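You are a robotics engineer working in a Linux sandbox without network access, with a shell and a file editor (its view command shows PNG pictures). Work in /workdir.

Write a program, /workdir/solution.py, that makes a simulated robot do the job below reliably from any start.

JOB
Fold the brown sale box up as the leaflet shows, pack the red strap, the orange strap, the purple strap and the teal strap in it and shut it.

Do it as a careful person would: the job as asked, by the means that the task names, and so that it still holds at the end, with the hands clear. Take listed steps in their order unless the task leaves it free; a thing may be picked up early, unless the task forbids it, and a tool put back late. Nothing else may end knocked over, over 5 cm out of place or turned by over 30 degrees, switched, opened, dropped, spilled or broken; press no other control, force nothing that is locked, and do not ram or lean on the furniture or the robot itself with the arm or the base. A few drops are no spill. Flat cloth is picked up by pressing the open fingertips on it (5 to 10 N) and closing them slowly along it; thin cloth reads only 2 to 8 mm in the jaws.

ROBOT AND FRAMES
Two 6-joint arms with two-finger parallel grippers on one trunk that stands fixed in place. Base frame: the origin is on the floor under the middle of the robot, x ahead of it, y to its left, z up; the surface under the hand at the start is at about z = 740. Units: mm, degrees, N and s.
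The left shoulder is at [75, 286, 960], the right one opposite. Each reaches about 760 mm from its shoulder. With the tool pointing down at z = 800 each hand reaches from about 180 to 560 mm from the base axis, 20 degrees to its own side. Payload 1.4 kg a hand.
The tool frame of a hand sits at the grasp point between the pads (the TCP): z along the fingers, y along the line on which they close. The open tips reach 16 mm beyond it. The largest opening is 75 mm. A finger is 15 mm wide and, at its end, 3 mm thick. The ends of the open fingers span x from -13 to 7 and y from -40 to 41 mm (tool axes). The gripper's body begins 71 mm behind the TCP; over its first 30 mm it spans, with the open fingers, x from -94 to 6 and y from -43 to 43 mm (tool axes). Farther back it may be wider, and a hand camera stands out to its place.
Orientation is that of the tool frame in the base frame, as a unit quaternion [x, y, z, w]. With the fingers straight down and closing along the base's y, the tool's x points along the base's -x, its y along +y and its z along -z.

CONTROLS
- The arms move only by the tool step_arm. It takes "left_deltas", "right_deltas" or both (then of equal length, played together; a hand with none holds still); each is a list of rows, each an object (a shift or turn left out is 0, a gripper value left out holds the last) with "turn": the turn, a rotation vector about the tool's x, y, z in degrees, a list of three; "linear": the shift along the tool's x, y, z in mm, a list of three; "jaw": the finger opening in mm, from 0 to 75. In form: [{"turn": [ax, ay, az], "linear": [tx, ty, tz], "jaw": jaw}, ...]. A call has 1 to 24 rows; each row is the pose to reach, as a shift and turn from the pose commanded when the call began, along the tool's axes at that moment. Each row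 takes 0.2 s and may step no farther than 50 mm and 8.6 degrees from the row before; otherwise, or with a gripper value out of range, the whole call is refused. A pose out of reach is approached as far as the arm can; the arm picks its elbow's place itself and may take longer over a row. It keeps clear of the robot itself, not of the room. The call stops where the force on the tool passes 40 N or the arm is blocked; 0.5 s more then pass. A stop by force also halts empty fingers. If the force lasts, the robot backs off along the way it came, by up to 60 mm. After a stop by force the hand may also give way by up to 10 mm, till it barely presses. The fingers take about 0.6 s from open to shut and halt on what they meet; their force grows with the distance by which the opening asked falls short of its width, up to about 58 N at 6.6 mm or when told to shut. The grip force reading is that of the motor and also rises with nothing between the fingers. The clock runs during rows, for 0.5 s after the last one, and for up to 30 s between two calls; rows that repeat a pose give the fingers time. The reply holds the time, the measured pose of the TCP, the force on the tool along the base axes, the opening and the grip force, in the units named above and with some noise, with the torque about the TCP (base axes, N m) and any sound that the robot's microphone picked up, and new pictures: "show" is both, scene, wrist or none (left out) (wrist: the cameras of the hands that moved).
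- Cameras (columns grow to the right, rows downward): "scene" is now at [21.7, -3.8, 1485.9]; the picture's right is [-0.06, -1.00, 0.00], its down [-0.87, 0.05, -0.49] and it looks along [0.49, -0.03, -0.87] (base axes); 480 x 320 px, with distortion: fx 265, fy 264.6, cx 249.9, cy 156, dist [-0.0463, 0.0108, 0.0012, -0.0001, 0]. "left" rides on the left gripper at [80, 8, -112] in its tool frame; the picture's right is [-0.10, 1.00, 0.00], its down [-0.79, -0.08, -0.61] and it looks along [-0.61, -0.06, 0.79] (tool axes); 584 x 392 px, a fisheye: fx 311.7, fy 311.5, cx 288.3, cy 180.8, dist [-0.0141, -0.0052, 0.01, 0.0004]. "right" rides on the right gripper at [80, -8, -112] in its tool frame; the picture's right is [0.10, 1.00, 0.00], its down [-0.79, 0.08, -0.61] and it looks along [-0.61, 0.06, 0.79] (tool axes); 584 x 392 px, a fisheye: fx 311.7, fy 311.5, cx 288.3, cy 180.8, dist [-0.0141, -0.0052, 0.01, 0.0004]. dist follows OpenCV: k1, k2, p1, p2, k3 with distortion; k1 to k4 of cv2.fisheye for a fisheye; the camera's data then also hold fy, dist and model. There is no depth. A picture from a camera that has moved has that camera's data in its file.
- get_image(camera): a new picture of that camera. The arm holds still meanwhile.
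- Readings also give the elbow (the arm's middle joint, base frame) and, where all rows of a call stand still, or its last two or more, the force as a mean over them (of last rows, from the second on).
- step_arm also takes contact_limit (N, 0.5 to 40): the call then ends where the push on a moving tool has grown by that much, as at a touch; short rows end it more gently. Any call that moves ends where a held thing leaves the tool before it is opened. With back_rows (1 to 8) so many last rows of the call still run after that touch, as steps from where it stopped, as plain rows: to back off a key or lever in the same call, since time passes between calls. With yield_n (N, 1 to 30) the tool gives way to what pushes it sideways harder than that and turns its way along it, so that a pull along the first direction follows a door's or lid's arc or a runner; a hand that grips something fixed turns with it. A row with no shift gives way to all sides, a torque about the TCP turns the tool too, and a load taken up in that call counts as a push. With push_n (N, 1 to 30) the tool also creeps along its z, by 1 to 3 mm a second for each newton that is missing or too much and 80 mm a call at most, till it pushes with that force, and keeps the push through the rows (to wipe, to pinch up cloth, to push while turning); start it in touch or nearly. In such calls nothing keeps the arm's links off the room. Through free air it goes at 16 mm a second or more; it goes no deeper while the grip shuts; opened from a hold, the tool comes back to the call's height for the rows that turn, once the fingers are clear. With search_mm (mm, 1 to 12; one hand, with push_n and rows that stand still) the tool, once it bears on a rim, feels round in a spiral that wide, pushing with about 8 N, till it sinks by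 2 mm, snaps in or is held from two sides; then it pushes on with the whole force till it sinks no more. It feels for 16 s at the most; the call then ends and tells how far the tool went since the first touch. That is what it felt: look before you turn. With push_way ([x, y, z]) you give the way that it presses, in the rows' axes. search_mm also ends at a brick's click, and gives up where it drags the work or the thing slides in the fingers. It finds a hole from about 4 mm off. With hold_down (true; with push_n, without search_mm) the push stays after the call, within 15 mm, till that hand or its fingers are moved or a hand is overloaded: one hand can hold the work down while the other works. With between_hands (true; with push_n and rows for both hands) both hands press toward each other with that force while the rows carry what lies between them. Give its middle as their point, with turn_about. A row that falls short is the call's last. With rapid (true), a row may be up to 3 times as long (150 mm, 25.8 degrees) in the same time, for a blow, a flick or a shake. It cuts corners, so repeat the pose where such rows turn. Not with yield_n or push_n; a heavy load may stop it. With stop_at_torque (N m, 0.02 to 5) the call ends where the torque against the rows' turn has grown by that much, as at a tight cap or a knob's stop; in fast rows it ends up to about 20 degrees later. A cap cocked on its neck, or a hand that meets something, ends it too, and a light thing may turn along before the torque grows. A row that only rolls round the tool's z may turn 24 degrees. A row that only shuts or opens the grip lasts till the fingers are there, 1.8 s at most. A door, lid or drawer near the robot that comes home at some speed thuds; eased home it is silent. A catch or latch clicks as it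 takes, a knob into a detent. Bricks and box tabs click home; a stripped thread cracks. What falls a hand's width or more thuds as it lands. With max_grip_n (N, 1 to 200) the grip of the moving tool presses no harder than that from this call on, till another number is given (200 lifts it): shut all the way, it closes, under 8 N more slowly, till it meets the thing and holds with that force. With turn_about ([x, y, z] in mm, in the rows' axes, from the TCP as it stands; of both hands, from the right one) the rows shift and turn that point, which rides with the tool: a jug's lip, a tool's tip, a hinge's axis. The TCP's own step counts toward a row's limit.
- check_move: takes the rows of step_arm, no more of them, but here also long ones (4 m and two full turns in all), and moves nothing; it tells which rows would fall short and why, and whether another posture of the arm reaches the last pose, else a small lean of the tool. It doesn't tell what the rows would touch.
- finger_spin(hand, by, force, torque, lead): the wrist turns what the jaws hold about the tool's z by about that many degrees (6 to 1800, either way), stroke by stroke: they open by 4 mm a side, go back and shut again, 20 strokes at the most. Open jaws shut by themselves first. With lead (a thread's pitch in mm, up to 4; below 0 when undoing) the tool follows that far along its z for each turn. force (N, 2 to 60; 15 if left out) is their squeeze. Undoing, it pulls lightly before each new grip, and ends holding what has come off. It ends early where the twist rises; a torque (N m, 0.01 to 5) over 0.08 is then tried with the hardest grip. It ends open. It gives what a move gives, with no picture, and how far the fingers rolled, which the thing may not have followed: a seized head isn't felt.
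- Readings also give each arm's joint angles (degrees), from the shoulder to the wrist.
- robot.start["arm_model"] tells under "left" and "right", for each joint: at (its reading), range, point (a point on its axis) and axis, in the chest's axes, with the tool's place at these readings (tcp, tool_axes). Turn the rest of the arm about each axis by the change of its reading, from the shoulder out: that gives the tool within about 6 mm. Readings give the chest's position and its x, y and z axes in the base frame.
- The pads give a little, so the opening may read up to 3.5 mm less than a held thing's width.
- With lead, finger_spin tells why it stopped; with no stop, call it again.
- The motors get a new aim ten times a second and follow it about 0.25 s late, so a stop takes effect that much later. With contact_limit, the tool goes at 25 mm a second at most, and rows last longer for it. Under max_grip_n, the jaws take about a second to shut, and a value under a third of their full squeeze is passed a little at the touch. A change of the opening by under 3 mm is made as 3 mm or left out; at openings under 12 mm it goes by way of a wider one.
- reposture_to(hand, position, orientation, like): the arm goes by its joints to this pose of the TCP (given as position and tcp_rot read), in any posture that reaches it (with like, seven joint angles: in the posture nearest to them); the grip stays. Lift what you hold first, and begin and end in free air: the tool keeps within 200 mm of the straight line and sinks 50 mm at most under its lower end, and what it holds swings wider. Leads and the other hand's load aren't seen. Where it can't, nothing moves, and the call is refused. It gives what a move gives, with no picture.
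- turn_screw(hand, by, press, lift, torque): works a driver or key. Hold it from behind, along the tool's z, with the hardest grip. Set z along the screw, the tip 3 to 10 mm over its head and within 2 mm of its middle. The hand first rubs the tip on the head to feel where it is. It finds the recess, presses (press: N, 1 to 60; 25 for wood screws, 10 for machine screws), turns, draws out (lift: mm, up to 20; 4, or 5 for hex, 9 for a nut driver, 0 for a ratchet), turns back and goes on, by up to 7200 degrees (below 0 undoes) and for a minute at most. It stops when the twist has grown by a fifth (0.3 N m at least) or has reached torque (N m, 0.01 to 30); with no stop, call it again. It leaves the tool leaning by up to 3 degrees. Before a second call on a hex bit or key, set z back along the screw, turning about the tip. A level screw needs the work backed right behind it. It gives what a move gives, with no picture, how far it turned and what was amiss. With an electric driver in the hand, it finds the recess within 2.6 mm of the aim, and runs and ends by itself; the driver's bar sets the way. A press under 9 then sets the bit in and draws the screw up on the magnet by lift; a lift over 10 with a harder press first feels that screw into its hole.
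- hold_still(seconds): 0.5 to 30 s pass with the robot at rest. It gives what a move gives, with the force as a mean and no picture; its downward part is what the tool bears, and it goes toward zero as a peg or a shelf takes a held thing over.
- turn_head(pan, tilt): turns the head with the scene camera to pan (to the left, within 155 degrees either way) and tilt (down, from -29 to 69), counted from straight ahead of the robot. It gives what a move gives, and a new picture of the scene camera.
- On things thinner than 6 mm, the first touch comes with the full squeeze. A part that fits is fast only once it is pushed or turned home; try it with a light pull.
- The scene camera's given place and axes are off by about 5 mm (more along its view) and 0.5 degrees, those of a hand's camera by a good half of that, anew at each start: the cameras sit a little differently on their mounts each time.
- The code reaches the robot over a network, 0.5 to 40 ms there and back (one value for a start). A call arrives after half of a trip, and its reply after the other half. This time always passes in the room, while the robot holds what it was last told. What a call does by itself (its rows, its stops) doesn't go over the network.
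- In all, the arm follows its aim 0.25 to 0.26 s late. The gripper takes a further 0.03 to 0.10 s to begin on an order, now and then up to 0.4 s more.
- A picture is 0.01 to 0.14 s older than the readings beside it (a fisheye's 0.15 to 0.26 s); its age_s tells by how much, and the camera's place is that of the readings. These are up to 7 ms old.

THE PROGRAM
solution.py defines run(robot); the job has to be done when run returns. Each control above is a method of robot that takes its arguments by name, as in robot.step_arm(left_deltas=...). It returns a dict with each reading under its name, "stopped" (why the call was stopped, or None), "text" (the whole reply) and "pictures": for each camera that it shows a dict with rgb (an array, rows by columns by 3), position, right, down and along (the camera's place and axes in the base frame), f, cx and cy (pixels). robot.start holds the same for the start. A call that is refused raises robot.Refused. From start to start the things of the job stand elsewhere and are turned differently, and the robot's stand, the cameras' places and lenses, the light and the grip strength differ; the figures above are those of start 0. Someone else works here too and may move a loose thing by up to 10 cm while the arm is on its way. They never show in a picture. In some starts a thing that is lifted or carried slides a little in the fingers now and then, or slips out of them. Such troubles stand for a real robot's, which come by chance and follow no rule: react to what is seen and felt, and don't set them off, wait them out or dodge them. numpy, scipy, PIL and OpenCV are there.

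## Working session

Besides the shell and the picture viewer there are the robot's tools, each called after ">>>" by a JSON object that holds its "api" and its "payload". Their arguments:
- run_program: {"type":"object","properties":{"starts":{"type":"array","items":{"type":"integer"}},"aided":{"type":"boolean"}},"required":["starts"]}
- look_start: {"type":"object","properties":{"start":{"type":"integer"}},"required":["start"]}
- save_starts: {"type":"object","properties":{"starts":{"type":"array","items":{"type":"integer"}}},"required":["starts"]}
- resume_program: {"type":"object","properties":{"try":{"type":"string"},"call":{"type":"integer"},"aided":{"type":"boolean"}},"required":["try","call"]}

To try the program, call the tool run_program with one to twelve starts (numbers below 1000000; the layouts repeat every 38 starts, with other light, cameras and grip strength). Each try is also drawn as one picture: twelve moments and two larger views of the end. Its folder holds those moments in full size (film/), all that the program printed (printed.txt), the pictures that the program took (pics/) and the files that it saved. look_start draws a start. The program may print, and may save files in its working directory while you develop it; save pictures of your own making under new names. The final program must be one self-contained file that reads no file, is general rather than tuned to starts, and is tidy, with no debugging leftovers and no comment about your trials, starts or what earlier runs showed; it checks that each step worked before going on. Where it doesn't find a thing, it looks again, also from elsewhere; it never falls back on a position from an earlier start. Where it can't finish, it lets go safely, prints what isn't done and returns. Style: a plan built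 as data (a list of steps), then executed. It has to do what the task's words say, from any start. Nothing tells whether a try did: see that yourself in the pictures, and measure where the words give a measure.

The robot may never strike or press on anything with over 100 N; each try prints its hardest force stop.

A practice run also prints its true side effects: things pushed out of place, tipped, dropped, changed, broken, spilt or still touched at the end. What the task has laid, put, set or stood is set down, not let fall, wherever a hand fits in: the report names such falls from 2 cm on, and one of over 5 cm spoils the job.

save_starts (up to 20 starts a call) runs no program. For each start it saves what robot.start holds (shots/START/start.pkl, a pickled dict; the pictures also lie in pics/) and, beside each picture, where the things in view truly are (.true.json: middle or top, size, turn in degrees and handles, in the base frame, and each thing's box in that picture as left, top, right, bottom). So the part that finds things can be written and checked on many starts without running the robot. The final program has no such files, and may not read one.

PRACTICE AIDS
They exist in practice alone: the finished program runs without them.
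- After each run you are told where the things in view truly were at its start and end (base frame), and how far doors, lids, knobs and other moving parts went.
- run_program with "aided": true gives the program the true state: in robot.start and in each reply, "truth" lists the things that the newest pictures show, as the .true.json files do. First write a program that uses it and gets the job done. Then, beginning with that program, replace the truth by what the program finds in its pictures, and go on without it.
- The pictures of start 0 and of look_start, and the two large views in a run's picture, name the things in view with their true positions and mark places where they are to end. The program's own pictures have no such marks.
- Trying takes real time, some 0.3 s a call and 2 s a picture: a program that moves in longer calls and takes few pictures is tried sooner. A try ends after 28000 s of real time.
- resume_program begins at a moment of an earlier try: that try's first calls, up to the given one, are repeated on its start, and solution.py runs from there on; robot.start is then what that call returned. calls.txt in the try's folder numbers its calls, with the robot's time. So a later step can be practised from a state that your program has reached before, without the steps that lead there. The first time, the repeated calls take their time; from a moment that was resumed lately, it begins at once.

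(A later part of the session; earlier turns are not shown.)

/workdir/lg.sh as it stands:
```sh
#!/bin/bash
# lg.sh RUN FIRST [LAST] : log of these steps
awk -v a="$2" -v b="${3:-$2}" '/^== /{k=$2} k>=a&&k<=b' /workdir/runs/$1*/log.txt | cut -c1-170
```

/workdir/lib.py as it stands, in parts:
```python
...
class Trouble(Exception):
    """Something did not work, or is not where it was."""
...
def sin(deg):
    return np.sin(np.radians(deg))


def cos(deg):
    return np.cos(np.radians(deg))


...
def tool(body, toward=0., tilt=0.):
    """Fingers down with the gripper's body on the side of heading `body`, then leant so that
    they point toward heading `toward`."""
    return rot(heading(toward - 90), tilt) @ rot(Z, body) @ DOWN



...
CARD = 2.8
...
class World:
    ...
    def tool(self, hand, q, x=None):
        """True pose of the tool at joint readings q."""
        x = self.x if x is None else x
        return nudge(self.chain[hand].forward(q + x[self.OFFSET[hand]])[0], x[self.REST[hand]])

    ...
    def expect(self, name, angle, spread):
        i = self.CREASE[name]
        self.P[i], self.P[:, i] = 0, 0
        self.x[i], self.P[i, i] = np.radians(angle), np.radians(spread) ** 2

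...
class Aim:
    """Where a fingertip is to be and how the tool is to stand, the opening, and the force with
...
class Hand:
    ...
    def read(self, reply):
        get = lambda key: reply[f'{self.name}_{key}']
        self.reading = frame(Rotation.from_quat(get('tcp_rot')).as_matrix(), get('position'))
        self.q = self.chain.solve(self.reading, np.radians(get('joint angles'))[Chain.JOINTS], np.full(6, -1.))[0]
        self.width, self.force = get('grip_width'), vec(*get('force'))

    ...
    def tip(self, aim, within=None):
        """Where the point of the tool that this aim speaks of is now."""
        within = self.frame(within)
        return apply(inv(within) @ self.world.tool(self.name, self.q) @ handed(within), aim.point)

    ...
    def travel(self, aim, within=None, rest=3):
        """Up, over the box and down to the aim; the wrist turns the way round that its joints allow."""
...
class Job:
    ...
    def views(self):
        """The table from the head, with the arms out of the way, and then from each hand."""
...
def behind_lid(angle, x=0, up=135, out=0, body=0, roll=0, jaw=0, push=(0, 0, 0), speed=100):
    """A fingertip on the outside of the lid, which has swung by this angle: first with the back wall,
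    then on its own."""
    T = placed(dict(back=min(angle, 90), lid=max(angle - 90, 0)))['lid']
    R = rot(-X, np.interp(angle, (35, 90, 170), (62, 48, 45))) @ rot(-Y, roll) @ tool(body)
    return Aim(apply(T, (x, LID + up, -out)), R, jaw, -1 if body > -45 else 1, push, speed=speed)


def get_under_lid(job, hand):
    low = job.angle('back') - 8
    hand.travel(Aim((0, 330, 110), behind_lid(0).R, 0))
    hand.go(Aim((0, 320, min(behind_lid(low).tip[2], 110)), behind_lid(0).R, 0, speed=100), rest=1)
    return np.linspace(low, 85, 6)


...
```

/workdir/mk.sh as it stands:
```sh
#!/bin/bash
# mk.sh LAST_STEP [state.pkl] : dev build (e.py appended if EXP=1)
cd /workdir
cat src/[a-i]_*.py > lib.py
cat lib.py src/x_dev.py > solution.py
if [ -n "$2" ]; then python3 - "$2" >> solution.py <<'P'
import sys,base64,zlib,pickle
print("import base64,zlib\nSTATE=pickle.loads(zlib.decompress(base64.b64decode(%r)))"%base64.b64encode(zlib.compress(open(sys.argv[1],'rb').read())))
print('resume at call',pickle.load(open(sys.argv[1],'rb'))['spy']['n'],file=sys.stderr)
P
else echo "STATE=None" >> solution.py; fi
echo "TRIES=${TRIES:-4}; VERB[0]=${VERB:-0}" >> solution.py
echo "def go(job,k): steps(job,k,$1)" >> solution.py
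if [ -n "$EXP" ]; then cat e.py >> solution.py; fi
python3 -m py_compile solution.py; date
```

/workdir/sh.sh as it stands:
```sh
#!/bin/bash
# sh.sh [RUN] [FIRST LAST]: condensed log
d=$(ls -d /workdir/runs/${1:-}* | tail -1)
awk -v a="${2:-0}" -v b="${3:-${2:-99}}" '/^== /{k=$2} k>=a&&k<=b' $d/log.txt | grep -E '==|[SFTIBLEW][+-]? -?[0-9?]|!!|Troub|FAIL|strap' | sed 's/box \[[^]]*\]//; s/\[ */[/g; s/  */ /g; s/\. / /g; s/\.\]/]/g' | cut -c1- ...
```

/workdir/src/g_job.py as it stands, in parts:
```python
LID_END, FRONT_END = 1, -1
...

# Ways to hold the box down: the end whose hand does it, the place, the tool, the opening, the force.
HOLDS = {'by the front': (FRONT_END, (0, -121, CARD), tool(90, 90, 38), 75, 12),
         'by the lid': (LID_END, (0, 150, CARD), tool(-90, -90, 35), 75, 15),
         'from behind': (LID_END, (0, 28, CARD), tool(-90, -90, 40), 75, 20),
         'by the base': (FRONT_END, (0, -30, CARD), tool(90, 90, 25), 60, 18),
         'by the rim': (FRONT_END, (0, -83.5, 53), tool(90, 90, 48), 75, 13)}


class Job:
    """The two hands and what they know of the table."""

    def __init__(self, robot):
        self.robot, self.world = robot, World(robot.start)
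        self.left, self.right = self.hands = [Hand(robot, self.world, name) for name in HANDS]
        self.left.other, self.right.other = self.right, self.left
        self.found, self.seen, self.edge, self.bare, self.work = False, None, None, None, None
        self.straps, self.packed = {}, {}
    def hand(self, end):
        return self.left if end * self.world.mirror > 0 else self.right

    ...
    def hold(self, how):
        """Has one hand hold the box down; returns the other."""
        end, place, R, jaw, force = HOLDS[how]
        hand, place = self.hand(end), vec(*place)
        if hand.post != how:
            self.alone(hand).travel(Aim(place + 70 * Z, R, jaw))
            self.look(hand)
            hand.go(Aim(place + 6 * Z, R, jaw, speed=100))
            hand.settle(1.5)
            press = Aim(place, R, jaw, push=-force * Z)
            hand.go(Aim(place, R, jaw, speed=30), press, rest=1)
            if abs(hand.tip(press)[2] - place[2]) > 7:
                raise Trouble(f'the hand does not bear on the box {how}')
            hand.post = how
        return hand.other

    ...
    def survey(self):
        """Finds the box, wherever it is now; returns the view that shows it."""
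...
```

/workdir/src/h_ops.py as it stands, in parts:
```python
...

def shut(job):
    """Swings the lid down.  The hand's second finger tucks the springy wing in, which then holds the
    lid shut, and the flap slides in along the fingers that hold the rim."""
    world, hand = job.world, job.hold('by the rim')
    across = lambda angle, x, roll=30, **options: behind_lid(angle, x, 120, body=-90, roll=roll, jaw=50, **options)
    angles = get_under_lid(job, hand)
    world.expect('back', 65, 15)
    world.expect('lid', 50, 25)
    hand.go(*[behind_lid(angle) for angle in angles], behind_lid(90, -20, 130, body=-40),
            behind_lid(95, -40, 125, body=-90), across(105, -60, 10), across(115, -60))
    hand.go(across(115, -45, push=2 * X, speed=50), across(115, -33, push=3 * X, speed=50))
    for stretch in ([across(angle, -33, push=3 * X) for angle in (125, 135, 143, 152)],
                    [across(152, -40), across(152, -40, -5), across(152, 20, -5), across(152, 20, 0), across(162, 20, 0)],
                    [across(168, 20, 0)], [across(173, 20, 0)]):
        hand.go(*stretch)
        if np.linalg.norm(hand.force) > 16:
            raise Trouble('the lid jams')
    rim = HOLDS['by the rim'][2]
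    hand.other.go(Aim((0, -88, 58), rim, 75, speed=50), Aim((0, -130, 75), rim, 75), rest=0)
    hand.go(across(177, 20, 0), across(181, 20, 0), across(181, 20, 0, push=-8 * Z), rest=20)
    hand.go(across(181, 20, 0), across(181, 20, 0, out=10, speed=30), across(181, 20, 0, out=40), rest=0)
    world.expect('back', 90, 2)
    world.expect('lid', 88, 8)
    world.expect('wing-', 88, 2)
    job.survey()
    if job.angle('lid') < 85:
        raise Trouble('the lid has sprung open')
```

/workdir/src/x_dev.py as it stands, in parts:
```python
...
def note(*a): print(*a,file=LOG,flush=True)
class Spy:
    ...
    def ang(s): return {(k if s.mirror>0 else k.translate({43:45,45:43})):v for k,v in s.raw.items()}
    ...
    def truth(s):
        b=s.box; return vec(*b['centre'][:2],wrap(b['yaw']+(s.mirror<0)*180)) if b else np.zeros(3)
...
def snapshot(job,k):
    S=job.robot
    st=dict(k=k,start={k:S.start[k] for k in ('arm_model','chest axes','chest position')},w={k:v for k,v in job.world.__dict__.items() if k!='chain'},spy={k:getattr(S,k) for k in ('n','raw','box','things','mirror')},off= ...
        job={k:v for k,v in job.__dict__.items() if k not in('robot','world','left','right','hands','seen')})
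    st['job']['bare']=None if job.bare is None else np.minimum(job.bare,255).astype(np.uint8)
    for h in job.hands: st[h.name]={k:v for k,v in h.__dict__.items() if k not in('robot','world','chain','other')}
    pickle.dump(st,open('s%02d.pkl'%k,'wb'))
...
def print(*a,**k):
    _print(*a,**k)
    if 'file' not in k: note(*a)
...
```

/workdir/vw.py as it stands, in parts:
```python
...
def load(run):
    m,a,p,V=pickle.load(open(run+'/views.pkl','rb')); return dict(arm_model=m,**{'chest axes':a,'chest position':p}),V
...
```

```bash
cd /workdir && ./sh.sh "" 17 22
```

```text
== 17 pack the red strap | call 461 t1019 
 strap red l [544.7 273.8] ([529.0, 274.0, 750.0], 0)
 464 l d[-1.4 0.7 1.1] F[-0 -0 2] w75 g0 W- 51 BE- 92 B 39 FE- 90 F 89 T 94 I 85 FL 97 S- 90 FE+ 90 S+ 90 W+ 97 BE+ 88
 strap red l [438.4 -80.2] ([424.0, -74.0, 753.0], 0)
== 18 pack the orange strap | call 475 t1045 
 strap orange l [533.8 357.7] ([520.0, 357.0, 750.0], 0)
 strap orange l [381 -83] ([365.0, -76.0, 753.0], 0)
== 19 pack the purple strap | call 492 t1075 
 strap purple r [536 -320] ([525.0, -319.0, 750.0], 0)
 strap purple r [440 -138.7] ([429.0, -141.0, 753.0], 0)
== 20 pack the teal strap | call 507 t1105 
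 strap teal r [529.2 -415.7] ([517.0, -411.0, 750.0], 0)
 strap teal r [380.7 -140.2] ([369.0, -143.0, 753.0], 0)
== 21 shut the lid | call 523 t1132 
 532 l d[1.5 7.1 -3.2] F[0 2 2] w51 g0 L 22
 533 l d[-2.1 1.7 -4.2] F[-6 5 -1] w51 g2 W- 72 L 26
 534 l d[16.6 1.6 20 ] F[-3 4 3] w51 g1 box+29-33+2° W- 68 L 41 FL 107
 535 l d[-19.1 0.2 24.8] F[-7 10 11] w50 g0 box+35-39+0° W- 49 L 48 B 90 FL 134
Trouble in "shut the lid": the lid jams
FAILED 21 shut the lid
```

```bash
cd /workdir && ./lg.sh 103 21 22; sed -n 205,260p old/x_ops.py; ls runs/103_start1/film | tail -5; ls runs/07[89]*; 
```

```text
== 21 shut the lid | call 523 t1132 
  v8 r 0.82 box [ 411.6 -110.7   -0.2] err [ 8.6 -0.7 -1.2]   
    528 r d[-1.1 -0.8 -3.3] F[ 2. -0. 15.] w75 g0 
    532 l d[ 1.5  7.1 -3.2] F[0. 2. 2.] w51 g0 L 22
    533 l d[-2.1  1.7 -4.2] F[-6.  5. -1.] w51 g2 W- 72 L 26
    534 l d[16.6  1.6 20. ] F[-3.  4.  3.] w51 g1 box+29-33+2° W- 68 L 41 FL 107
    535 l d[-19.1   0.2  24.8] F[-7. 10. 11.] w50 g0 box+35-39+0° W- 49 L 48 B 90 FL 134
Trouble in "shut the lid": the lid jams
FAILED 21 shut the lid
def raise_lid(D,h,s=-1,top=68,t1=10):
    out=40.8*cos(D.r.ang['wing-'])
    def A(a,up,jaw,speed=100,dx=0):
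        T=placed(dict(back=a,lid=0))['lid']; R=tool(-90,90,np.interp(a,(0,top),(-15,t1)))
        return Aim(apply(T,(s*(WING-.5+dx),240,24))+R[:,2]*(12-up),R,jaw,speed=speed)
    h.go(A(0,60,75,200,out/2)); D.look(h,quiet=True); h.go(A(0,0,out+30,100,out/2)); h.go(A(0,0,0,30),rest=7,max_grip_n=15)
    for i in range(4):
        D.log(h,'grasp')
        if h.width<7: break
        h.go(A(0,0,0),rest=5)
    a0=0
    for a in (35,top): h.go(*[A(x,0,0) for x in np.linspace(a0,a,4)[1:]],rest=2); D.look(quiet=True); D.log(h,'a%d'%a); a0=a
    h.go(*[A(x,0,0) for x in np.linspace(top,28,4)[1:]],A(28,0,out+30,50,out/2),rest=3); h.go(A(28,70,out+30,100,out/2)); D.log(h,'off')
def shut(D,L,R):
    unhold(D,R,120); press_at(D,R,(15,-82.5,53),tool(90,90,48),20); D.log(R,'hold'); h=L
    def A(G,x,psi=30,push=0,speed=100,w=50,out=0):
        T=placed(dict(back=min(G,90),lid=max(G-90,0)))['lid']; t=np.interp(G,(45,120,170),(50,45,25))
        Rr=rot(-X,t)@rot(-Y,psi)@tool(-90); f=int(np.sign(Rr[0,1]))
        return Aim(apply(T,(x,LID+135,-out)),Rr,w,f,push*X,speed=speed)
    def lg(t): D.log(h,t,-int(np.sign(A(90,0).R[0,1])))
    P=[Aim((-60,330,200),A(20,0,0).R,50),Aim((-70,325,40),A(20,0,0).R,50)]+[A(G,-66,np.interp(G,(70,105),(0,30))) for G in (12,20,35,50,65,80,92,105,115)]
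    print([int(h.room([a])) for a in P]); h.go(*P); lg('115'); D.look()
    for x,p in ((-50,2),(-38,4),(-33,4)): h.go(A(115,x,push=p,speed=50)); lg('x%d'%x)
    D.look(); D.mark('winged')
    for G in (125,135,145,155):
        h.go(A(G-5,-33,push=4),A(G,-33,push=4)); lg('G%d'%G)
        if np.linalg.norm(h.force)>13: D.look(); raise Trouble('jam')
    h.go(A(155,-45),A(155,-40,10),A(155,-20,10,w=20)); lg('free'); D.look()
    for G in (162,168,173): h.go(A(G,-20,10,w=20)); lg('G%d'%G)
    D.mark('tucked')
    R.go(Aim((15,-88,58),tool(90,90,48),75,speed=50),Aim((15,-130,75),tool(90,90,48),75))
    h.go(A(177,-10,5,w=20),A(181,-10,5,w=20)); a=A(181,-10,5,w=20); a.push=-8*Z; h.go(a); lg('pressed')
    h.go(A(181,-10,5,w=20,out=8,speed=30)); lg('off'); h.go(A(181,-10,5,w=20,out=120)); D.look(); lg('off')
    for i in range(2): D.r.hold_still(seconds=15); D.look(); print(D.r.ang['lid'],D.r.ang['back'])
07_1132s.png
08_1132s.png
09_1132s.png
10_1162s.png
11_1162s.png
runs/078_start1:
calls.txt
film
film.png
pics
printed.txt
solution.py
state_back.pkl
state_tucked.pkl
state_winged.pkl

runs/079_start1:
calls.txt
film
film.png
pics
printed.txt
solution.py
```

View /workdir/runs/103_start1/film.png

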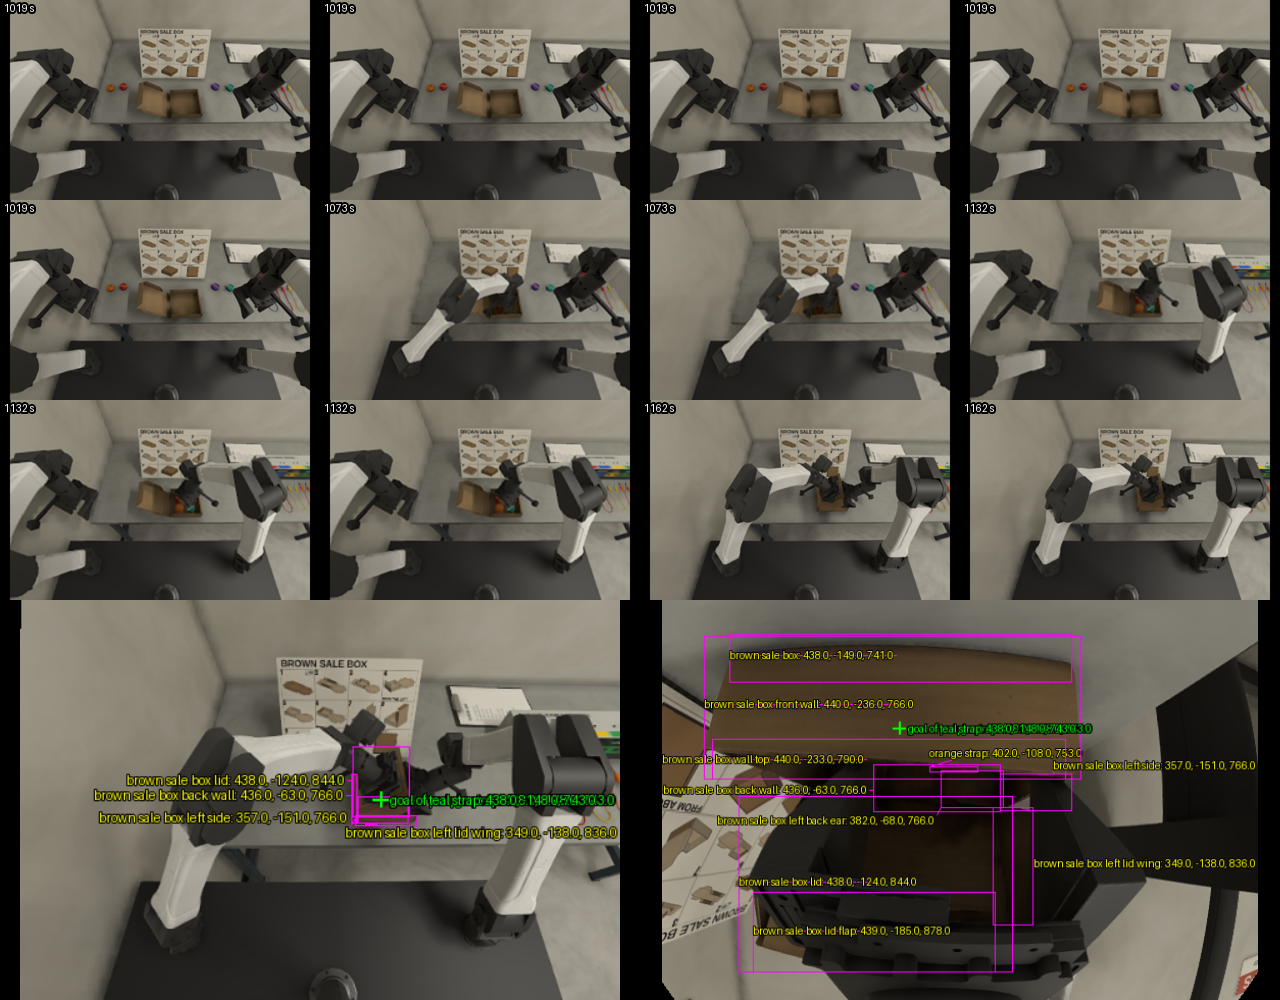

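```bash
cd /workdir && tail -42 runs/079_start1/solution.py | cut -c1-240; cut -c1-200 runs/079_start1/printed.txt | tail -30; cut -c1-200 runs/078_start1/printed.txt | tail -32
```

```text
def run(robot):
    for i in range(3):
        robot.hold_still(seconds=25)
        r=robot.get_image(camera='scene')
        print([(t['name'][15:],t['now']) for t in r['truth'] if 'now' in t and ('lid' in t['name'] or 'back wall' in t['name'])])
[('lid flap', 94.2), ('lid', 91.9), ('back wall', 90.5), ('left lid wing', 87.9), ('right lid wing', 94.6)]
[('lid flap', 94.2), ('lid', 91.9), ('back wall', 90.5), ('left lid wing', 87.9), ('right lid wing', 94.6)]
[('lid flap', 94.2), ('lid', 91.9), ('back wall', 90.5), ('left lid wing', 87.9), ('right lid wing', 94.6)]
      R [ 0. -0. 17.] [  1.6 -83.1  55.6]
== mark tucked call 681
pressed l tip [-30.7 -35.5  52.9] F[-1.  1. 10.] w50 g0 | box+1-1+0° L 92 FL 94
      R [ 1.  1. -2.] [   0.4 -126.5   77.6]
off l tip [-28.7 -40.8  60.9] F[ 0. -0. -2.] w50 g0 | box+1-1+0° 
      R [-0.  1. -2.] [   0.5 -126.5   77.7]
  look None 0.93 box [399.9 -92.2] 2.6 err [-7.9 -0.4] 0.4 BE+ 90
off l tip [-30.4  41.4 114.7] F[ 2. -3. -1.] w50 g0 | box+0+0-0° 
Traceback (most recent call last):
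  File "solution.py", line 641, in run
    try: go(D,D.L,D.R)
         ~~^^^^^^^^^^^
  File "solution.py", line 917, in go
    shut(D,L,R)
    ~~~~^^^^^^^
  File "solution.py", line 913, in shut
    h.go(A(181,20,0,out=8,speed=30)); lg('off'); h.go(A(181,20,0,out=60,r=40)); D.look(); lg('off')
                                                                                          ~~^^^^^^^
  File "solution.py", line 899, in lg
    def lg(t): D.log(h,t,-1); R.read(D.r.last); print('      R',R.force.round(),tipof(D,R,(0,0,16)))
                              ~~~~~~^^^^^^^^^^
  File "solution.py", line 461, in read
    self.reading = frame(Rotation.from_quat(get('tcp_rot')).as_matrix(), get('position'))
                                            ~~~^^^^^^^^^^^
  File "solution.py", line 460, in <lambda>
    get = lambda key: reply[f'{self.name}_{key}']
                      ~~~~~^^^^^^^^^^^^^^^^^^^^^^
KeyError: 'right_tcp_rot'
```

```bash
cd /workdir && ls runs/103_start1/pics | tail -4; python3 - <<'P'
import pickle,cv2,numpy as np
d=pickle.load(open('runs/103_start1/views.pkl','rb'))[3]
im=cv2.imdecode(d[8]['png'],1); b=cv2.imread('runs/103_start1/film/11_1162s.png'); print(b.shape)
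h=im.shape[0]; b=cv2.resize(b,(int(b.shape[1]*h/b.shape[0]),h))
cv2.imwrite('tmp.png',np.hstack([im,b]))
P
```

```text
588_right.json
588_right.png
590_right.json
590_right.png
(400, 640, 3)
```

```bash
cd /workdir && sed -n 885,920p runs/078_start1/solution.py | cut -c1-260; cut -c1-160 runs/078_start1/printed.txt | head -62 | tail -44
```

```text
    T=placed(dict(back=min(G,90),lid=max(G-90,0)))['lid']; t=np.interp(G,(35,90,170),(62,48,45))
    return Aim(apply(T,(x,LID+r,-out)),rot(-X,t)@rot(-Y,psi)@tool(az),w,-1 if az>-45 else 1,push*X,speed=speed)
def backup(D,h):
    A=lidaim
    h.go(Aim((0,330,200),A(20).R,0),rest=2); D.log(h,'above'); print(np.degrees(h.q),np.degrees(h.sent-h.q))
    for z in (130,90,65,45):
        c=h.go(Aim((0,320,z),A(20).R,0),rest=1); D.log(h,'z%d'%z);  print(np.degrees(h.q),np.degrees(h.sent-h.q),D.r.last['left_elbow'])
        if c: D.look(); h.view(); raise Trouble(c)
    for Gs in ((12,20,35,50),(65,80,92),(100,)):
        h.go(*[A(G) for G in Gs],rest=20 if Gs[-1]==100 else 1); D.log(h,'G%d'%Gs[-1])
    h.go(A(80),A(60),A(40),A(25)); D.log(h,'rest')
def shut(D,L,R):
    unhold(D,R,120); press_at(D,R,(0,-83.5,53),tool(90,90,48),13); D.log(R,'hold'); h=L
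    def A(G,x,psi=30,az=-90,w=50,r=120,**k): return lidaim(G,x,psi,az,w=w,r=r,**k)
    def lg(t): D.log(h,t,-1); R.read(D.r.last); print('      R',R.force.round(),tipof(D,R,(0,0,16)))
    h.go(*[lidaim(G) for G in (25,40,55,70,85)]); lg('85')
    h.go(A(90,-20,0,-40,0,130),A(95,-40,0,-90,0,125),A(105,-60,10),A(115,-60)); lg('115')
    D.look()
    for x,p in ((-45,2),(-33,3)): h.go(A(115,x,push=p,speed=50)); lg('x%d'%x)
    D.mark('winged')
    for G in (135,152):
        h.go(A(G-10,-33,push=3),A(G,-33,push=3)); lg('G%d'%G)
        if np.linalg.norm(h.force)>13: D.look(); raise Trouble('jam')
    h.go(A(152,-40),A(152,-40,-5),A(152,20,-5),A(152,20,0)); lg('free'); D.look()
    for G in (162,168,173): h.go(A(G,20,0)); lg('G%d'%G)
    D.mark('tucked')
    R.go(Aim((0,-88,58),tool(90,90,48),75,speed=50),Aim((0,-130,75),tool(90,90,48),75))
    h.go(A(177,20,0),A(181,20,0)); a=A(181,20,0); a.push=-8*Z; h.go(a); lg('pressed')
    h.go(A(181,20,0,out=8,speed=30)); lg('off'); h.go(A(181,20,0,out=60,r=40)); D.look(); lg('off')
    for i in range(2): D.r.hold_still(seconds=20); D.look(); print(D.r.ang['lid'],D.r.ang['back'])
def go(D,L,R):
    backup(D,L); D.mark('back')
    shut(D,L,R)
115 l tip [-99.8  19.9 143.1] F[1. 0. 3.] w50 g1 | box+0-0+0° L 24 BE- 90 B 90
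      R [ 1. -0. 17.] [ -0.9 -81.8  55.6]
  look None 0.59 box [397.6 -90.8] 2.6 err [-6.6 -0.9] 0.4 
x-45 l tip [-84.1  18.8 145. ] F[-3.  3.  0.] w50 g0 | box+0-0-0° W- 64
      R [ 0.  0. 16.] [  2.  -83.5  55.5]
x-33 l tip [-75.1  16.3 144.5] F[-5.  2.  1.] w50 g1 | box+0-0-0° W- 82 L 26
      R [ 1. -0. 16.] [  2.1 -83.6  55.6]
== mark winged call 674
G135 l tip [-73.8 -11.8 117.4] F[-3.  5.  1.] w50 g1 | box+0-0-0° W- 87 L 45
      R [-0. -0. 16.] [  2.2 -83.6  55.6]
G152 l tip [-73.4 -29.8  87.2] F[-4.  4.  1.] w50 g0 | box+0-0-0° W- 88 L 63
      R [ 0. -1. 18.] [  2.2 -83.6  55.6]
free l tip [-31.  -23.5 111.7] F[ 3. -1. -1.] w50 g0 | box+0-0-0° 
      R [ 0.  0. 16.] [  2.2 -83.5  55.6]
  look None 0.91 box [398.4 -91.6] 2.6 err [-7.4 -0. ] 0.4 
G162 l tip [-29.7 -31.   96.2] F[-3.  4.  2.] w50 g0 | box+0-0+0° L 72 FL 101
      R [-0. -0. 17.] [  1.4 -82.6  55.6]
G168 l tip [-30.1 -34.6  83.5] F[-2.  3.  2.] w50 g0 | box+0-0+0° L 78
      R [ 1. -1. 16.] [  1.4 -82.6  55.6]
G173 l tip [-29.5 -37.   74.1] F[-1.  2.  2.] w50 g0 | box+0-0+0° L 83 FL 102
      R [ 0. -0. 17.] [  1.6 -83.1  55.6]
== mark tucked call 681
pressed l tip [-30.7 -35.5  52.9] F[-1.  1. 10.] w50 g0 | box+1-1+0° L 92 FL 94
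      R [ 1.  1. -2.] [   0.4 -126.5   77.6]
off l tip [-28.7 -40.8  60.9] F[ 0. -0. -2.] w50 g0 | box+1-1+0° 
      R [-0.  1. -2.] [   0.5 -126.5   77.7]
  look None 0.93 box [399.9 -92.2] 2.6 err [-7.9 -0.4] 0.4 BE+ 90
off l tip [-30.4  41.4 114.7] F[ 2. -3. -1.] w50 g0 | box+0+0-0° 
Traceback (most recent call last):
  File "solution.py", line 641, in run
    try: go(D,D.L,D.R)
         ~~^^^^^^^^^^^
  File "solution.py", line 917, in go
    shut(D,L,R)
    ~~~~^^^^^^^
  File "solution.py", line 913, in shut
    h.go(A(181,20,0,out=8,speed=30)); lg('off'); h.go(A(181,20,0,out=60,r=40)); D.look(); lg('off')
                                                                                          ~~^^^^^^^
  File "solution.py", line 899, in lg
    def lg(t): D.log(h,t,-1); R.read(D.r.last); print('      R',R.force.round(),tipof(D,R,(0,0,16)))
```

View /workdir/tmp.png

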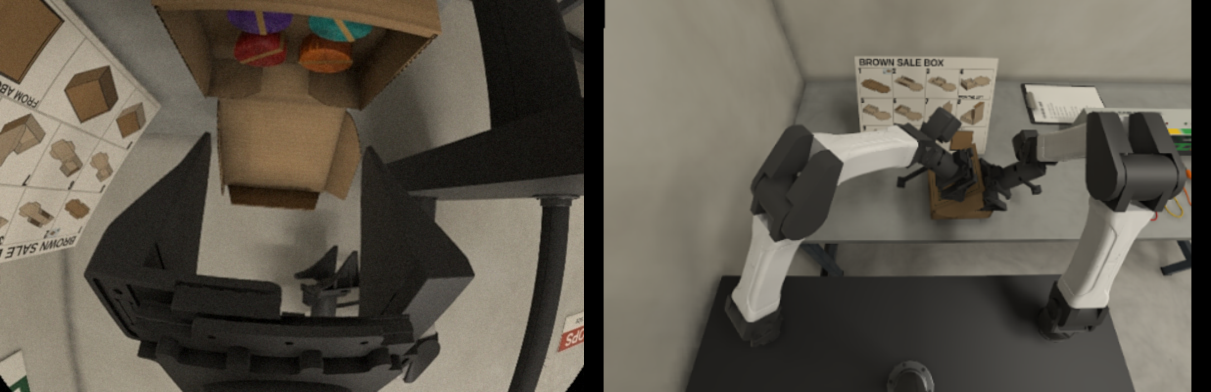

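```bash
cd /workdir && python3 - <<'P'
s=open('src/g_job.py').read()
old=s[s.index("# Ways to hold"):s.index("class Job")]
new='''# Ways to hold the box down: the end whose hand does it, the place, the tool, the opening, the push.
HOLDS = {'by the front': (FRONT_END, (0, -121, CARD), tool(90, 90, 38), 75, (0, 0, -12)),
         'by the lid': (LID_END, (0, 150, CARD), tool(-90, -90, 35), 75, (0, 0, -15)),
         'from behind': (LID_END, (0, 28, CARD), tool(-90, -90, 40), 75, (0, 0, -20)),
         'by the base': (FRONT_END, (0, -30, CARD), tool(90, 90, 25), 60, (0, 0, -18)),
         'by the rim': (FRONT_END, (0, -83.5, 53), tool(90, 90, 48), 75, (-2.5, 2, -20))}


'''
s=s.replace(old,new).replace("end, place, R, jaw, force = HOLDS[how]","end, place, R, jaw, push = HOLDS[how]").replace("push=-force * Z)","push=push)")
open('src/g_job.py','w').write(s)
P
cat > e.py <<'P'
def go(job,k):
    S=job.robot; world, hand = job.world, job.hold('by the rim')
    across = lambda angle, x, roll=32, **options: behind_lid(angle, x, 120, body=-90, roll=roll, jaw=62, **options)
    def R(): 
        o=hand.other; note('      R',o.tip(Aim(Z,HOLDS['by the rim'][2],75)),o.force.round(),'W- %.0f L %.0f B %.0f'%(S.ang['wing-'],S.ang['lid'],S.ang['back']),S.truth())
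    R(); angles = get_under_lid(job, hand)
    world.expect('back', 65, 15); world.expect('lid', 50, 25)
    hand.go(*[behind_lid(angle) for angle in angles], behind_lid(90, -20, 130, body=-40),
            behind_lid(95, -40, 125, body=-90), across(105, -52, 10), across(115, -52)); R()
    for x,p in ((-38,2),(-28,4),(-23,4)):
        hand.go(across(115, x, push=p * X, speed=50)); R()
    snapshot(job,30)
    for a in (128,136,144,152):
        hand.go(across(a, x, push=p * X)); R()
    hand.go(across(152, -32), across(152, -32, -5), across(152, 26, -5), across(152, 26, 0), across(162, 26, 0)); R()
    for a in (168,173): hand.go(across(a,26,0)); R()
    rim = HOLDS['by the rim'][2]
    hand.other.go(Aim((0, -88, 58), rim, 75, speed=50), Aim((0, -130, 75), rim, 75), rest=0)
    hand.go(across(177, 26, 0), across(181, 26, 0), across(181, 26, 0, push=-8 * Z), rest=20); R()
    hand.go(across(181, 26, 0), across(181, 26, 0, out=10, speed=30), across(181, 26, 0, out=40), rest=0); R()
    world.expect('back', 90, 2); world.expect('lid', 88, 8); world.expect('wing-', 88, 2)
    job.survey(); R()
P
EXP=1 VERB=1 TRIES=1 ./mk.sh 21 runs/103_start1/s21.pkl
```

```text
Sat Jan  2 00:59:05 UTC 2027resume at call 523
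```

>>> {"api": "resume_program", "payload": {"try": "103_start1", "call": 523, "aided": true}}

```text
start 1: the program ran to its end; ended at 1189 s after 24 calls; force stops 0; side effects: none; picture: runs/104_start1/film.png
truly, at the start (base frame, mm): brown sale box middle [390.0, -96.0, 741.0], turned 1.0 degrees; red strap middle [642.0, 340.0, 750.0], turned 92.0 degrees; brown sale box inside top [390.0, -94.0, 743.0], turned 1.0 degrees; orange strap middle [520.0, 357.0, 750.0], turned -107.0 degrees; purple strap middle [430.0, -369.0, 750.0], turned 40.0 degrees; teal strap middle [517.0, -411.0, 750.0], turned 61.0 degrees; brown sale box left lid wing middle [289.0, 122.0, 741.0], turned to 0.0 degrees (shut 90.0, open 0.0); brown sale box lid middle [385.0, 121.0, 741.0], turned to 0.0 degrees (shut 90.0, open 0.0); brown sale box left back ear middle [282.0, 12.0, 741.0], turned to 0.0 degrees (shut 90.0, open 0.0); brown sale box back wall middle [387.0, 15.0, 741.0], turned to -0.0 degrees (shut 90.0, open 0.0); brown sale box left front ear middle [287.0, -211.0, 741.0], turned to -0.0 degrees (shut 90.0, open 0.0); brown sale box front wall middle [393.0, -207.0, 741.0], turned to -0.0 degrees (shut 90.0, open 0.0); brown sale box wall top middle [394.0, -235.0, 741.0], turned to -0.0 degrees (shut 90.0, open 0.0); brown sale box inner wall middle [395.0, -263.0, 741.0], turned to 0.0 degrees (shut 90.0, open 0.0); brown sale box lid flap middle [382.0, 222.0, 741.0], turned to 0.0 degrees (shut 90.0, open 0.0); brown sale box left side middle [284.0, -99.0, 741.0], turned to -0.0 degrees (shut 90.0, open 0.0)
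truly, at the end (base frame, mm): brown sale box middle [404.0, -113.0, 741.0], turned 0.0 degrees; red strap middle [430.0, -78.0, 753.0], turned 42.0 degrees; brown sale box inside top [404.0, -111.0, 743.0], turned 0.0 degrees; orange strap middle [370.0, -79.0, 753.0], turned -160.0 degrees; purple strap middle [430.0, -143.0, 753.0], turned 96.0 degrees; teal strap middle [371.0, -144.0, 753.0], turned 119.0 degrees; brown sale box wall top middle [404.0, -196.0, 790.0], turned to 94.8 degrees (shut 90.0, open 0.0); brown sale box front wall middle [404.0, -200.0, 766.0], turned to 89.4 degrees (shut 90.0, open 0.0); brown sale box inner wall middle [404.0, -192.0, 766.0], turned to 84.3 degrees (shut 90.0, open 0.0); brown sale box lid flap middle [404.0, -186.0, 764.0], turned to 97.2 degrees (shut 90.0, open 0.0); brown sale box left side middle [322.0, -113.0, 766.0], turned to 89.8 degrees (shut 90.0, open 0.0); brown sale box left lid wing middle [326.0, -111.0, 768.0], turned to 87.8 degrees (shut 90.0, open 0.0); brown sale box lid middle [404.0, -108.0, 787.0], turned to 92.1 degrees (shut 90.0, open 0.0); brown sale box left back ear middle [349.0, -31.0, 766.0], turned to 92.2 degrees (shut 90.0, open 0.0); brown sale box right side middle [485.0, -112.0, 766.0], turned to 89.8 degrees (shut 90.0, open 0.0); brown sale box back wall middle [403.0, -26.0, 766.0], turned to 90.4 degrees (shut 90.0, open 0.0)
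truly, parts that move: brown sale box left lid wing turns from 90 (shut) to 0 (open) degrees: 0 at the start, 0 to 89.2 on the way, 87.8 at the end; brown sale box lid turns from 90 (shut) to 0 (open) degrees: 0 at the start, -0.4 to 92.1 on the way, 92.1 at the end; brown sale box left back ear turns from 90 (shut) to 0 (open) degrees: 0 at the start, 0 to 92.3 on the way, 92.2 at the end; brown sale box back wall turns from 90 (shut) to 0 (open) degrees: -0 at the start, -0 to 90.5 on the way, 90.4 at the end; brown sale box left front ear turns from 90 (shut) to 0 (open) degrees: -0 at the start, -0 to 89.6 on the way, 89.6 at the end; brown sale box front wall turns from 90 (shut) to 0 (open) degrees: -0 at the start, -0 to 89.8 on the way, 89.4 at the end; brown sale box wall top turns from 90 (shut) to 0 (open) degrees: -0 at the start, -0 to 94.9 on the way, 94.8 at the end; brown sale box inner wall turns from 90 (shut) to 0 (open) degrees: 0 at the start, 0 to 85.4 on the way, 84.3 at the end
```

```bash
cd /workdir && cut -c1-150 $(ls -d runs/* | tail -1)/log.txt
```

```text
  v0 r 0.85 box [ 411.7 -110.7   -0.2] err [ 8.7 -0.7 -1.2]   
    526 r d[-0.9  0.1 -1.3] F[ 0. -1.  1.] w75 g0 
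    527 r d[-10.    2.2  -5.8] F[-0.  0. 20.] w75 g0 
      R [-10.  -81.3  47.2] [-0.  0. 20.] W- 51 L -0 B 38 [ 403. -111.    0.]
    529 l d[-0.9 -0.1 -1.6] F[ 1. -0.  1.] w0 g0 
    531 l d[ 1.3  5.6 -2.9] F[0. 2. 2.] w62 g0 L 23
      R [-10.2 -80.7  47. ] [ 1. -0. 21.] W- 51 L 23 B 38 [ 403. -111.    0.]
    532 l d[ 1.7  4.6 -2.2] F[-4.  3.  1.] w62 g1 W- 65
      R [-10.1 -80.7  47. ] [ 1.  1. 20.] W- 65 L 24 B 38 [ 403. -111.    0.]
    533 l d[ 2.1  4.1 -0.7] F[-6.  4.  1.] w62 g2 W- 82
      R [-10.3 -80.7  46.9] [ 2.  0. 20.] W- 82 L 24 B 38 [ 403. -111.    0.]
    534 l d[-1.2  1.5 -3.1] F[-7.  2. -0.] w62 g2 L 26
      R [-10.  -80.4  47.1] [ 2.  1. 20.] W- 82 L 26 B 38 [ 403. -111.    0.]
    535 l d[ 0.4  7.6 -5.4] F[-5.  4.  0.] w62 g1 W- 87 L 38
      R [-10.1 -80.4  47. ] [ 2.  0. 19.] W- 87 L 38 B 38 [ 403. -111.    0.]
    536 l d[ 0.3  9.9 -7.6] F[-5.  5.  1.] w62 g1 L 46
      R [-10.1 -80.4  47. ] [ 0.  0. 20.] W- 87 L 46 B 38 [ 403. -111.    0.]
    537 l d[ 0.4 12.8 -9.2] F[-5.  5.  2.] w62 g1 L 54
      R [-10.1 -80.4  47. ] [ 1.  0. 20.] W- 88 L 54 B 38 [ 403. -111.    0.]
    538 l d[ 0.8 14.7 -6.5] F[-6.  6.  1.] w62 g1 W- 89 L 61
      R [-10.1 -80.4  47. ] [ 1.  2. 19.] W- 89 L 61 B 38 [ 403. -111.    0.]
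    539 l d[0.3 0.  5.5] F[-4.  4.  2.] w62 g0 W- 88 L 68 B 90 FL 107
      R [-10.2 -80.1  46.9] [ 1.  1. 20.] W- 88 L 68 B 90 [ 403. -111.    0.]
    540 l d[ 1.1 -1.1  6.6] F[-4.  4.  2.] w62 g0 L 74 FL 114
      R [-11.3 -80.2  46.3] [ 1. -0. 20.] W- 88 L 74 B 90 [ 403. -112.    0.]
    541 l d[ 1.1  0.8 16. ] F[-6.  6.  7.] w62 g0 
      R [-11.3 -80.3  46.3] [ 1. -0. 20.] W- 88 L 74 B 90 [ 403. -112.    0.]
    542 r d[-0.4 -1.5 -1.6] F[-3.  3. -0.] w75 g0 box+1-3-1° L 77 FL 97
    543 l d[-2.3  2.1 -4.9] F[ 1. -0.  9.] w62 g0 box+1-3-1° L 92 FL 100
      R [   0.1 -131.5   74.1] [-0. -0. -2.] W- 88 L 92 B 90 [ 404. -113.    0.]
    544 l d[-1.6 -1.6 -2.8] F[ 2. -2. -2.] w62 g0 box+1-3-1° 
      R [   0.2 -131.6   74.2] [-0.  1. -2.] W- 88 L 92 B 90 [ 404. -113.    0.]
  v1 s 1.00/1.00 box [ 413.5 -112.2   -0.6] err [ 9.5  0.8 -0.6] L 89(92) | off: T 90(95) I 90(84)
      R [-176.9 -231.2  238.2] [ 0. -0. -2.] W- 88 L 92 B 90 [ 404. -113.    0.]
```

```bash
cd /workdir && python3 - <<'P'
s=open('src/g_job.py').read()
old=s[s.index("# Ways to hold"):s.index("class Job")]
new='''# Ways to hold the box down: the end whose hand does it, the place, the tool, the opening, the force.
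HOLDS = {'by the front': (FRONT_END, (0, -121, CARD), tool(90, 90, 38), 75, 12),
         'by the lid': (LID_END, (0, 150, CARD), tool(-90, -90, 35), 75, 15),
         'from behind': (LID_END, (0, 28, CARD), tool(-90, -90, 40), 75, 20),
         'by the base': (FRONT_END, (0, -30, CARD), tool(90, 90, 25), 60, 18),
         'by the rim': (FRONT_END, (0, -82.5, 52), tool(90, 90, 54), 75, 19)}


'''
s=s.replace(old,new).replace("end, place, R, jaw, push = HOLDS[how]","end, place, R, jaw, force = HOLDS[how]").replace("push=push)","push=-force * Z)")
s=s.replace("abs(hand.tip(press)[2] - place[2]) > 7","abs(hand.tip(press)[2] - place[2] + 2) > 8")
open('src/g_job.py','w').write(s)
s=open('src/h_ops.py').read()
s=s[:s.index("def shut(job):")]+'''def astride_lid(angle, x, roll=32, **options):
    """One fingertip on the lid, and the other, as the tool rolls, past its near edge and below it."""
    return behind_lid(angle, x, 120, body=-90, roll=roll, jaw=62, **options)


def lid_follows(hand, angle, *aims):
    """Goes through the aims, which end with the lid at this angle, and tells whether it got there."""
    hand.go(*aims)
    return (hand.tip(aims[-1]) - aims[-1].tip) @ (0, sin(angle), -cos(angle)) < 10


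def tuck_wing(job, hand):
    """Swings the lid over, while the hand's second finger bends the springy near wing in past the side wall."""
    hand.go(*[behind_lid(angle) for angle in get_under_lid(job, hand)], behind_lid(90, -20, 130, body=-40),
            behind_lid(95, -40, 125, body=-90), astride_lid(105, -52, 10), astride_lid(115, -52))
    job.world.expect('back', 65, 25)
    job.world.expect('lid', 40, 30)
    for x in (-22, -18, -14):
        pushing = lambda angle, **options: astride_lid(angle, x, push=4 * X, **options)
        hand.go(astride_lid(115, -38, push=2 * X, speed=50), pushing(115, speed=50))
        if all(lid_follows(hand, angle, pushing(angle)) for angle in (128, 137, 145, 152)):
            hand.go(astride_lid(152, -32), astride_lid(152, -32, -5), astride_lid(152, 26, -5), rest=0)
            return
        hand.go(pushing(128), pushing(115), astride_lid(115, -52))
    raise Trouble('the wing does not go in')


def shut(job):
    """Brings the lid down.  The flap slides in along the fingers that hold the rim; the near wing, which
    presses against its side wall, keeps the lid shut."""
    world, hand = job.world, job.hold('by the rim')
    on_lid = lambda angle, **options: astride_lid(angle, 26, 0, **options)
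    if job.angle('lid') < 52:
        tuck_wing(job, hand)
    else:
        hand.travel(on_lid(job.angle('lid') + 80))
    for name, angle, spread in (('back', 90, 8), ('lid', 70, 20), ('wing-', 88, 2)):
        world.expect(name, angle, spread)
    hand.go(on_lid(152), on_lid(162), on_lid(168))
    if not lid_follows(hand, 171, on_lid(173)):
        raise Trouble('the flap does not go in')
    rim = HOLDS['by the rim'][2]
    hand.other.go(Aim((0, -88, 58), rim, 75, speed=50), Aim((0, -130, 75), rim, 75), rest=0)
    hand.go(on_lid(177), on_lid(181), on_lid(181, push=-8 * Z), rest=20)
    hand.go(on_lid(181), on_lid(181, out=10, speed=30), on_lid(181, out=40), rest=0)
    world.expect('lid', 88, 8)
    job.survey()
    if job.angle('back') < 84 or job.angle('back') + job.angle('lid') < 175:
        raise Trouble('the lid has sprung open')
'''
s=s.replace("if not lid_follows(hand, 171, on_lid(173)):","if not lid_follows(hand, 173, on_lid(173)):")
open('src/h_ops.py','w').write(s)
P
VERB=1 TRIES=2 ./mk.sh 21 runs/103_start1/s21.pkl
```

```text
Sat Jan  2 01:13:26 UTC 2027resume at call 523
```

>>> {"api": "resume_program", "payload": {"try": "103_start1", "call": 523, "aided": true}}

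```text
start 1: the program ran to its end; ended at 1221 s after 38 calls; force stops 0; side effects: none; picture: runs/105_start1/film.png
truly, at the start (base frame, mm): brown sale box middle [390.0, -96.0, 741.0], turned 1.0 degrees; red strap middle [642.0, 340.0, 750.0], turned 92.0 degrees; brown sale box inside top [390.0, -94.0, 743.0], turned 1.0 degrees; orange strap middle [520.0, 357.0, 750.0], turned -107.0 degrees; purple strap middle [430.0, -369.0, 750.0], turned 40.0 degrees; teal strap middle [517.0, -411.0, 750.0], turned 61.0 degrees; brown sale box left lid wing middle [289.0, 122.0, 741.0], turned to 0.0 degrees (shut 90.0, open 0.0); brown sale box lid middle [385.0, 121.0, 741.0], turned to 0.0 degrees (shut 90.0, open 0.0); brown sale box left back ear middle [282.0, 12.0, 741.0], turned to 0.0 degrees (shut 90.0, open 0.0); brown sale box back wall middle [387.0, 15.0, 741.0], turned to -0.0 degrees (shut 90.0, open 0.0); brown sale box left front ear middle [287.0, -211.0, 741.0], turned to -0.0 degrees (shut 90.0, open 0.0); brown sale box front wall middle [393.0, -207.0, 741.0], turned to -0.0 degrees (shut 90.0, open 0.0); brown sale box wall top middle [394.0, -235.0, 741.0], turned to -0.0 degrees (shut 90.0, open 0.0); brown sale box inner wall middle [395.0, -263.0, 741.0], turned to 0.0 degrees (shut 90.0, open 0.0); brown sale box lid flap middle [382.0, 222.0, 741.0], turned to 0.0 degrees (shut 90.0, open 0.0); brown sale box left side middle [284.0, -99.0, 741.0], turned to -0.0 degrees (shut 90.0, open 0.0)
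truly, at the end (base frame, mm): brown sale box middle [405.0, -115.0, 742.0], turned -2.0 degrees; brown sale box inside top [405.0, -113.0, 743.0], turned -2.0 degrees; orange strap middle [372.0, -81.0, 753.0], turned -162.0 degrees; purple strap middle [429.0, -147.0, 753.0], turned 94.0 degrees; teal strap middle [371.0, -145.0, 753.0], turned 117.0 degrees; brown sale box wall top middle [402.0, -198.0, 790.0], turned to 94.9 degrees (shut 90.0, open 0.0); brown sale box front wall middle [402.0, -202.0, 766.0], turned to 89.4 degrees (shut 90.0, open 0.0); brown sale box inner wall middle [403.0, -195.0, 766.0], turned to 84.3 degrees (shut 90.0, open 0.0); brown sale box lid flap middle [403.0, -188.0, 764.0], turned to 97.2 degrees (shut 90.0, open 0.0); brown sale box left side middle [323.0, -113.0, 766.0], turned to 89.8 degrees (shut 90.0, open 0.0); brown sale box left lid wing middle [327.0, -110.0, 768.0], turned to 87.8 degrees (shut 90.0, open 0.0); brown sale box lid middle [405.0, -110.0, 787.0], turned to 92.1 degrees (shut 90.0, open 0.0); brown sale box left back ear middle [353.0, -31.0, 766.0], turned to 92.6 degrees (shut 90.0, open 0.0); brown sale box right side middle [486.0, -117.0, 766.0], turned to 89.8 degrees (shut 90.0, open 0.0); brown sale box back wall middle [408.0, -29.0, 766.0], turned to 90.3 degrees (shut 90.0, open 0.0); blue cable middle [419.0, -655.0, 743.0]
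truly, parts that move: brown sale box left lid wing turns from 90 (shut) to 0 (open) degrees: 0 at the start, 0 to 88.1 on the way, 87.8 at the end; brown sale box lid turns from 90 (shut) to 0 (open) degrees: 0 at the start, -0.4 to 92.1 on the way, 92.1 at the end; brown sale box left back ear turns from 90 (shut) to 0 (open) degrees: 0 at the start, 0 to 92.6 on the way, 92.6 at the end; brown sale box back wall turns from 90 (shut) to 0 (open) degrees: -0 at the start, -0 to 90.6 on the way, 90.3 at the end; brown sale box left front ear turns from 90 (shut) to 0 (open) degrees: -0 at the start, -0 to 89.6 on the way, 89.6 at the end; brown sale box front wall turns from 90 (shut) to 0 (open) degrees: -0 at the start, -0 to 90.1 on the way, 89.4 at the end; brown sale box wall top turns from 90 (shut) to 0 (open) degrees: -0 at the start, -0 to 94.9 on the way, 94.9 at the end; brown sale box inner wall turns from 90 (shut) to 0 (open) degrees: 0 at the start, 0 to 85.4 on the way, 84.3 at the end
Trouble in "shut the lid": the flap does not go in
```

```bash
cd /workdir && cut -c1-150 $(ls -d runs/* | tail -1)/log.txt
```

```text
== 21 shut the lid | call 523 t1132 
  v0 r 0.84 box [ 411.2 -110.5   -0.2] err [ 8.2 -0.5 -1.2]   
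    526 r d[-0.9  0.8 -0.7] F[-0. -1.  2.] w75 g0 
    527 r d[-1.6 -1.3 -3.7] F[ 1.  1. 20.] w75 g0 
    529 l d[-0.5  0.7  0.1] F[0. 1. 2.] w0 g0 
    531 l d[ 1.8  6.1 -3.1] F[0. 1. 2.] w62 g0 L 23
    532 l d[-1.8  2.3 -2.8] F[-7.  3.  0.] w62 g2 W- 82 L 26
    533 l d[ 0.4  7.2 -6.2] F[-5.  6.  1.] w62 g2 W- 87 L 38
    534 l d[ 0.3 10.2 -8.3] F[-5.  5.  0.] w62 g1 L 47
    535 l d[-0.1 13.3 -9.4] F[-5.  6.  1.] w62 g1 L 55
    536 l d[ 0.3 14.7 -8.3] F[-4.  6.  1.] w62 g1 L 62
    537 l d[-0.2  1.1 -1.7] F[-1.  1. -0.] w62 g0 B 90
    538 l d[ 1.9  2.7 12.8] F[-5.  8.  5.] w62 g0 L 70 FL 105
    539 l d[ 1.9  4.4 22.3] F[-4.  8.  8.] w62 g0 
Trouble in "shut the lid": the flap does not go in
  v1 s 0.98/1.00 box [ 415.7 -112.    -1.9] err [9.7 1.  0.1] B 88(90) L 65(65) | off: T 90(95) I 90(84)
  v2 r 0.64 box [ 414.9 -111.6   -2.4] err [ 8.9  1.4 -0.4]  | off: T 90(95) I 90(84)
    549 r d[-3.2  0.2 -1.1] F[-1. -0.  1.] w75 g0 
    552 r d[-0.7 -2.4 -4.2] F[ 1.  0. 19.] w75 g0 
    554 l d[ 0.7  3.8 12.2] F[-4.  6.  4.] w63 g0 L 71 B 91 FL 105
    555 l d[1.7 0.5 9.6] F[-2.  3.  4.] w63 g0 L 78 FL 112
    556 r d[ 2.5 -0.7  0.8] F[ 0. -0. -0.] w75 g0 FL 97
    557 l d[-1.1  3.  -5. ] F[ 1. -0. 10.] w63 g0 L 92 FL 101
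    558 l d[-0.8 -0.6 -3. ] F[-2.  1. -2.] w63 g0 
  v3 s 1.00/1.00 box [ 414.6 -114.4   -2.4] err [ 9.6  0.6 -0.4] B 90(90) L 89(92) | off: T 90(95) I 90(84)
== 22 | call 561 t1221
```

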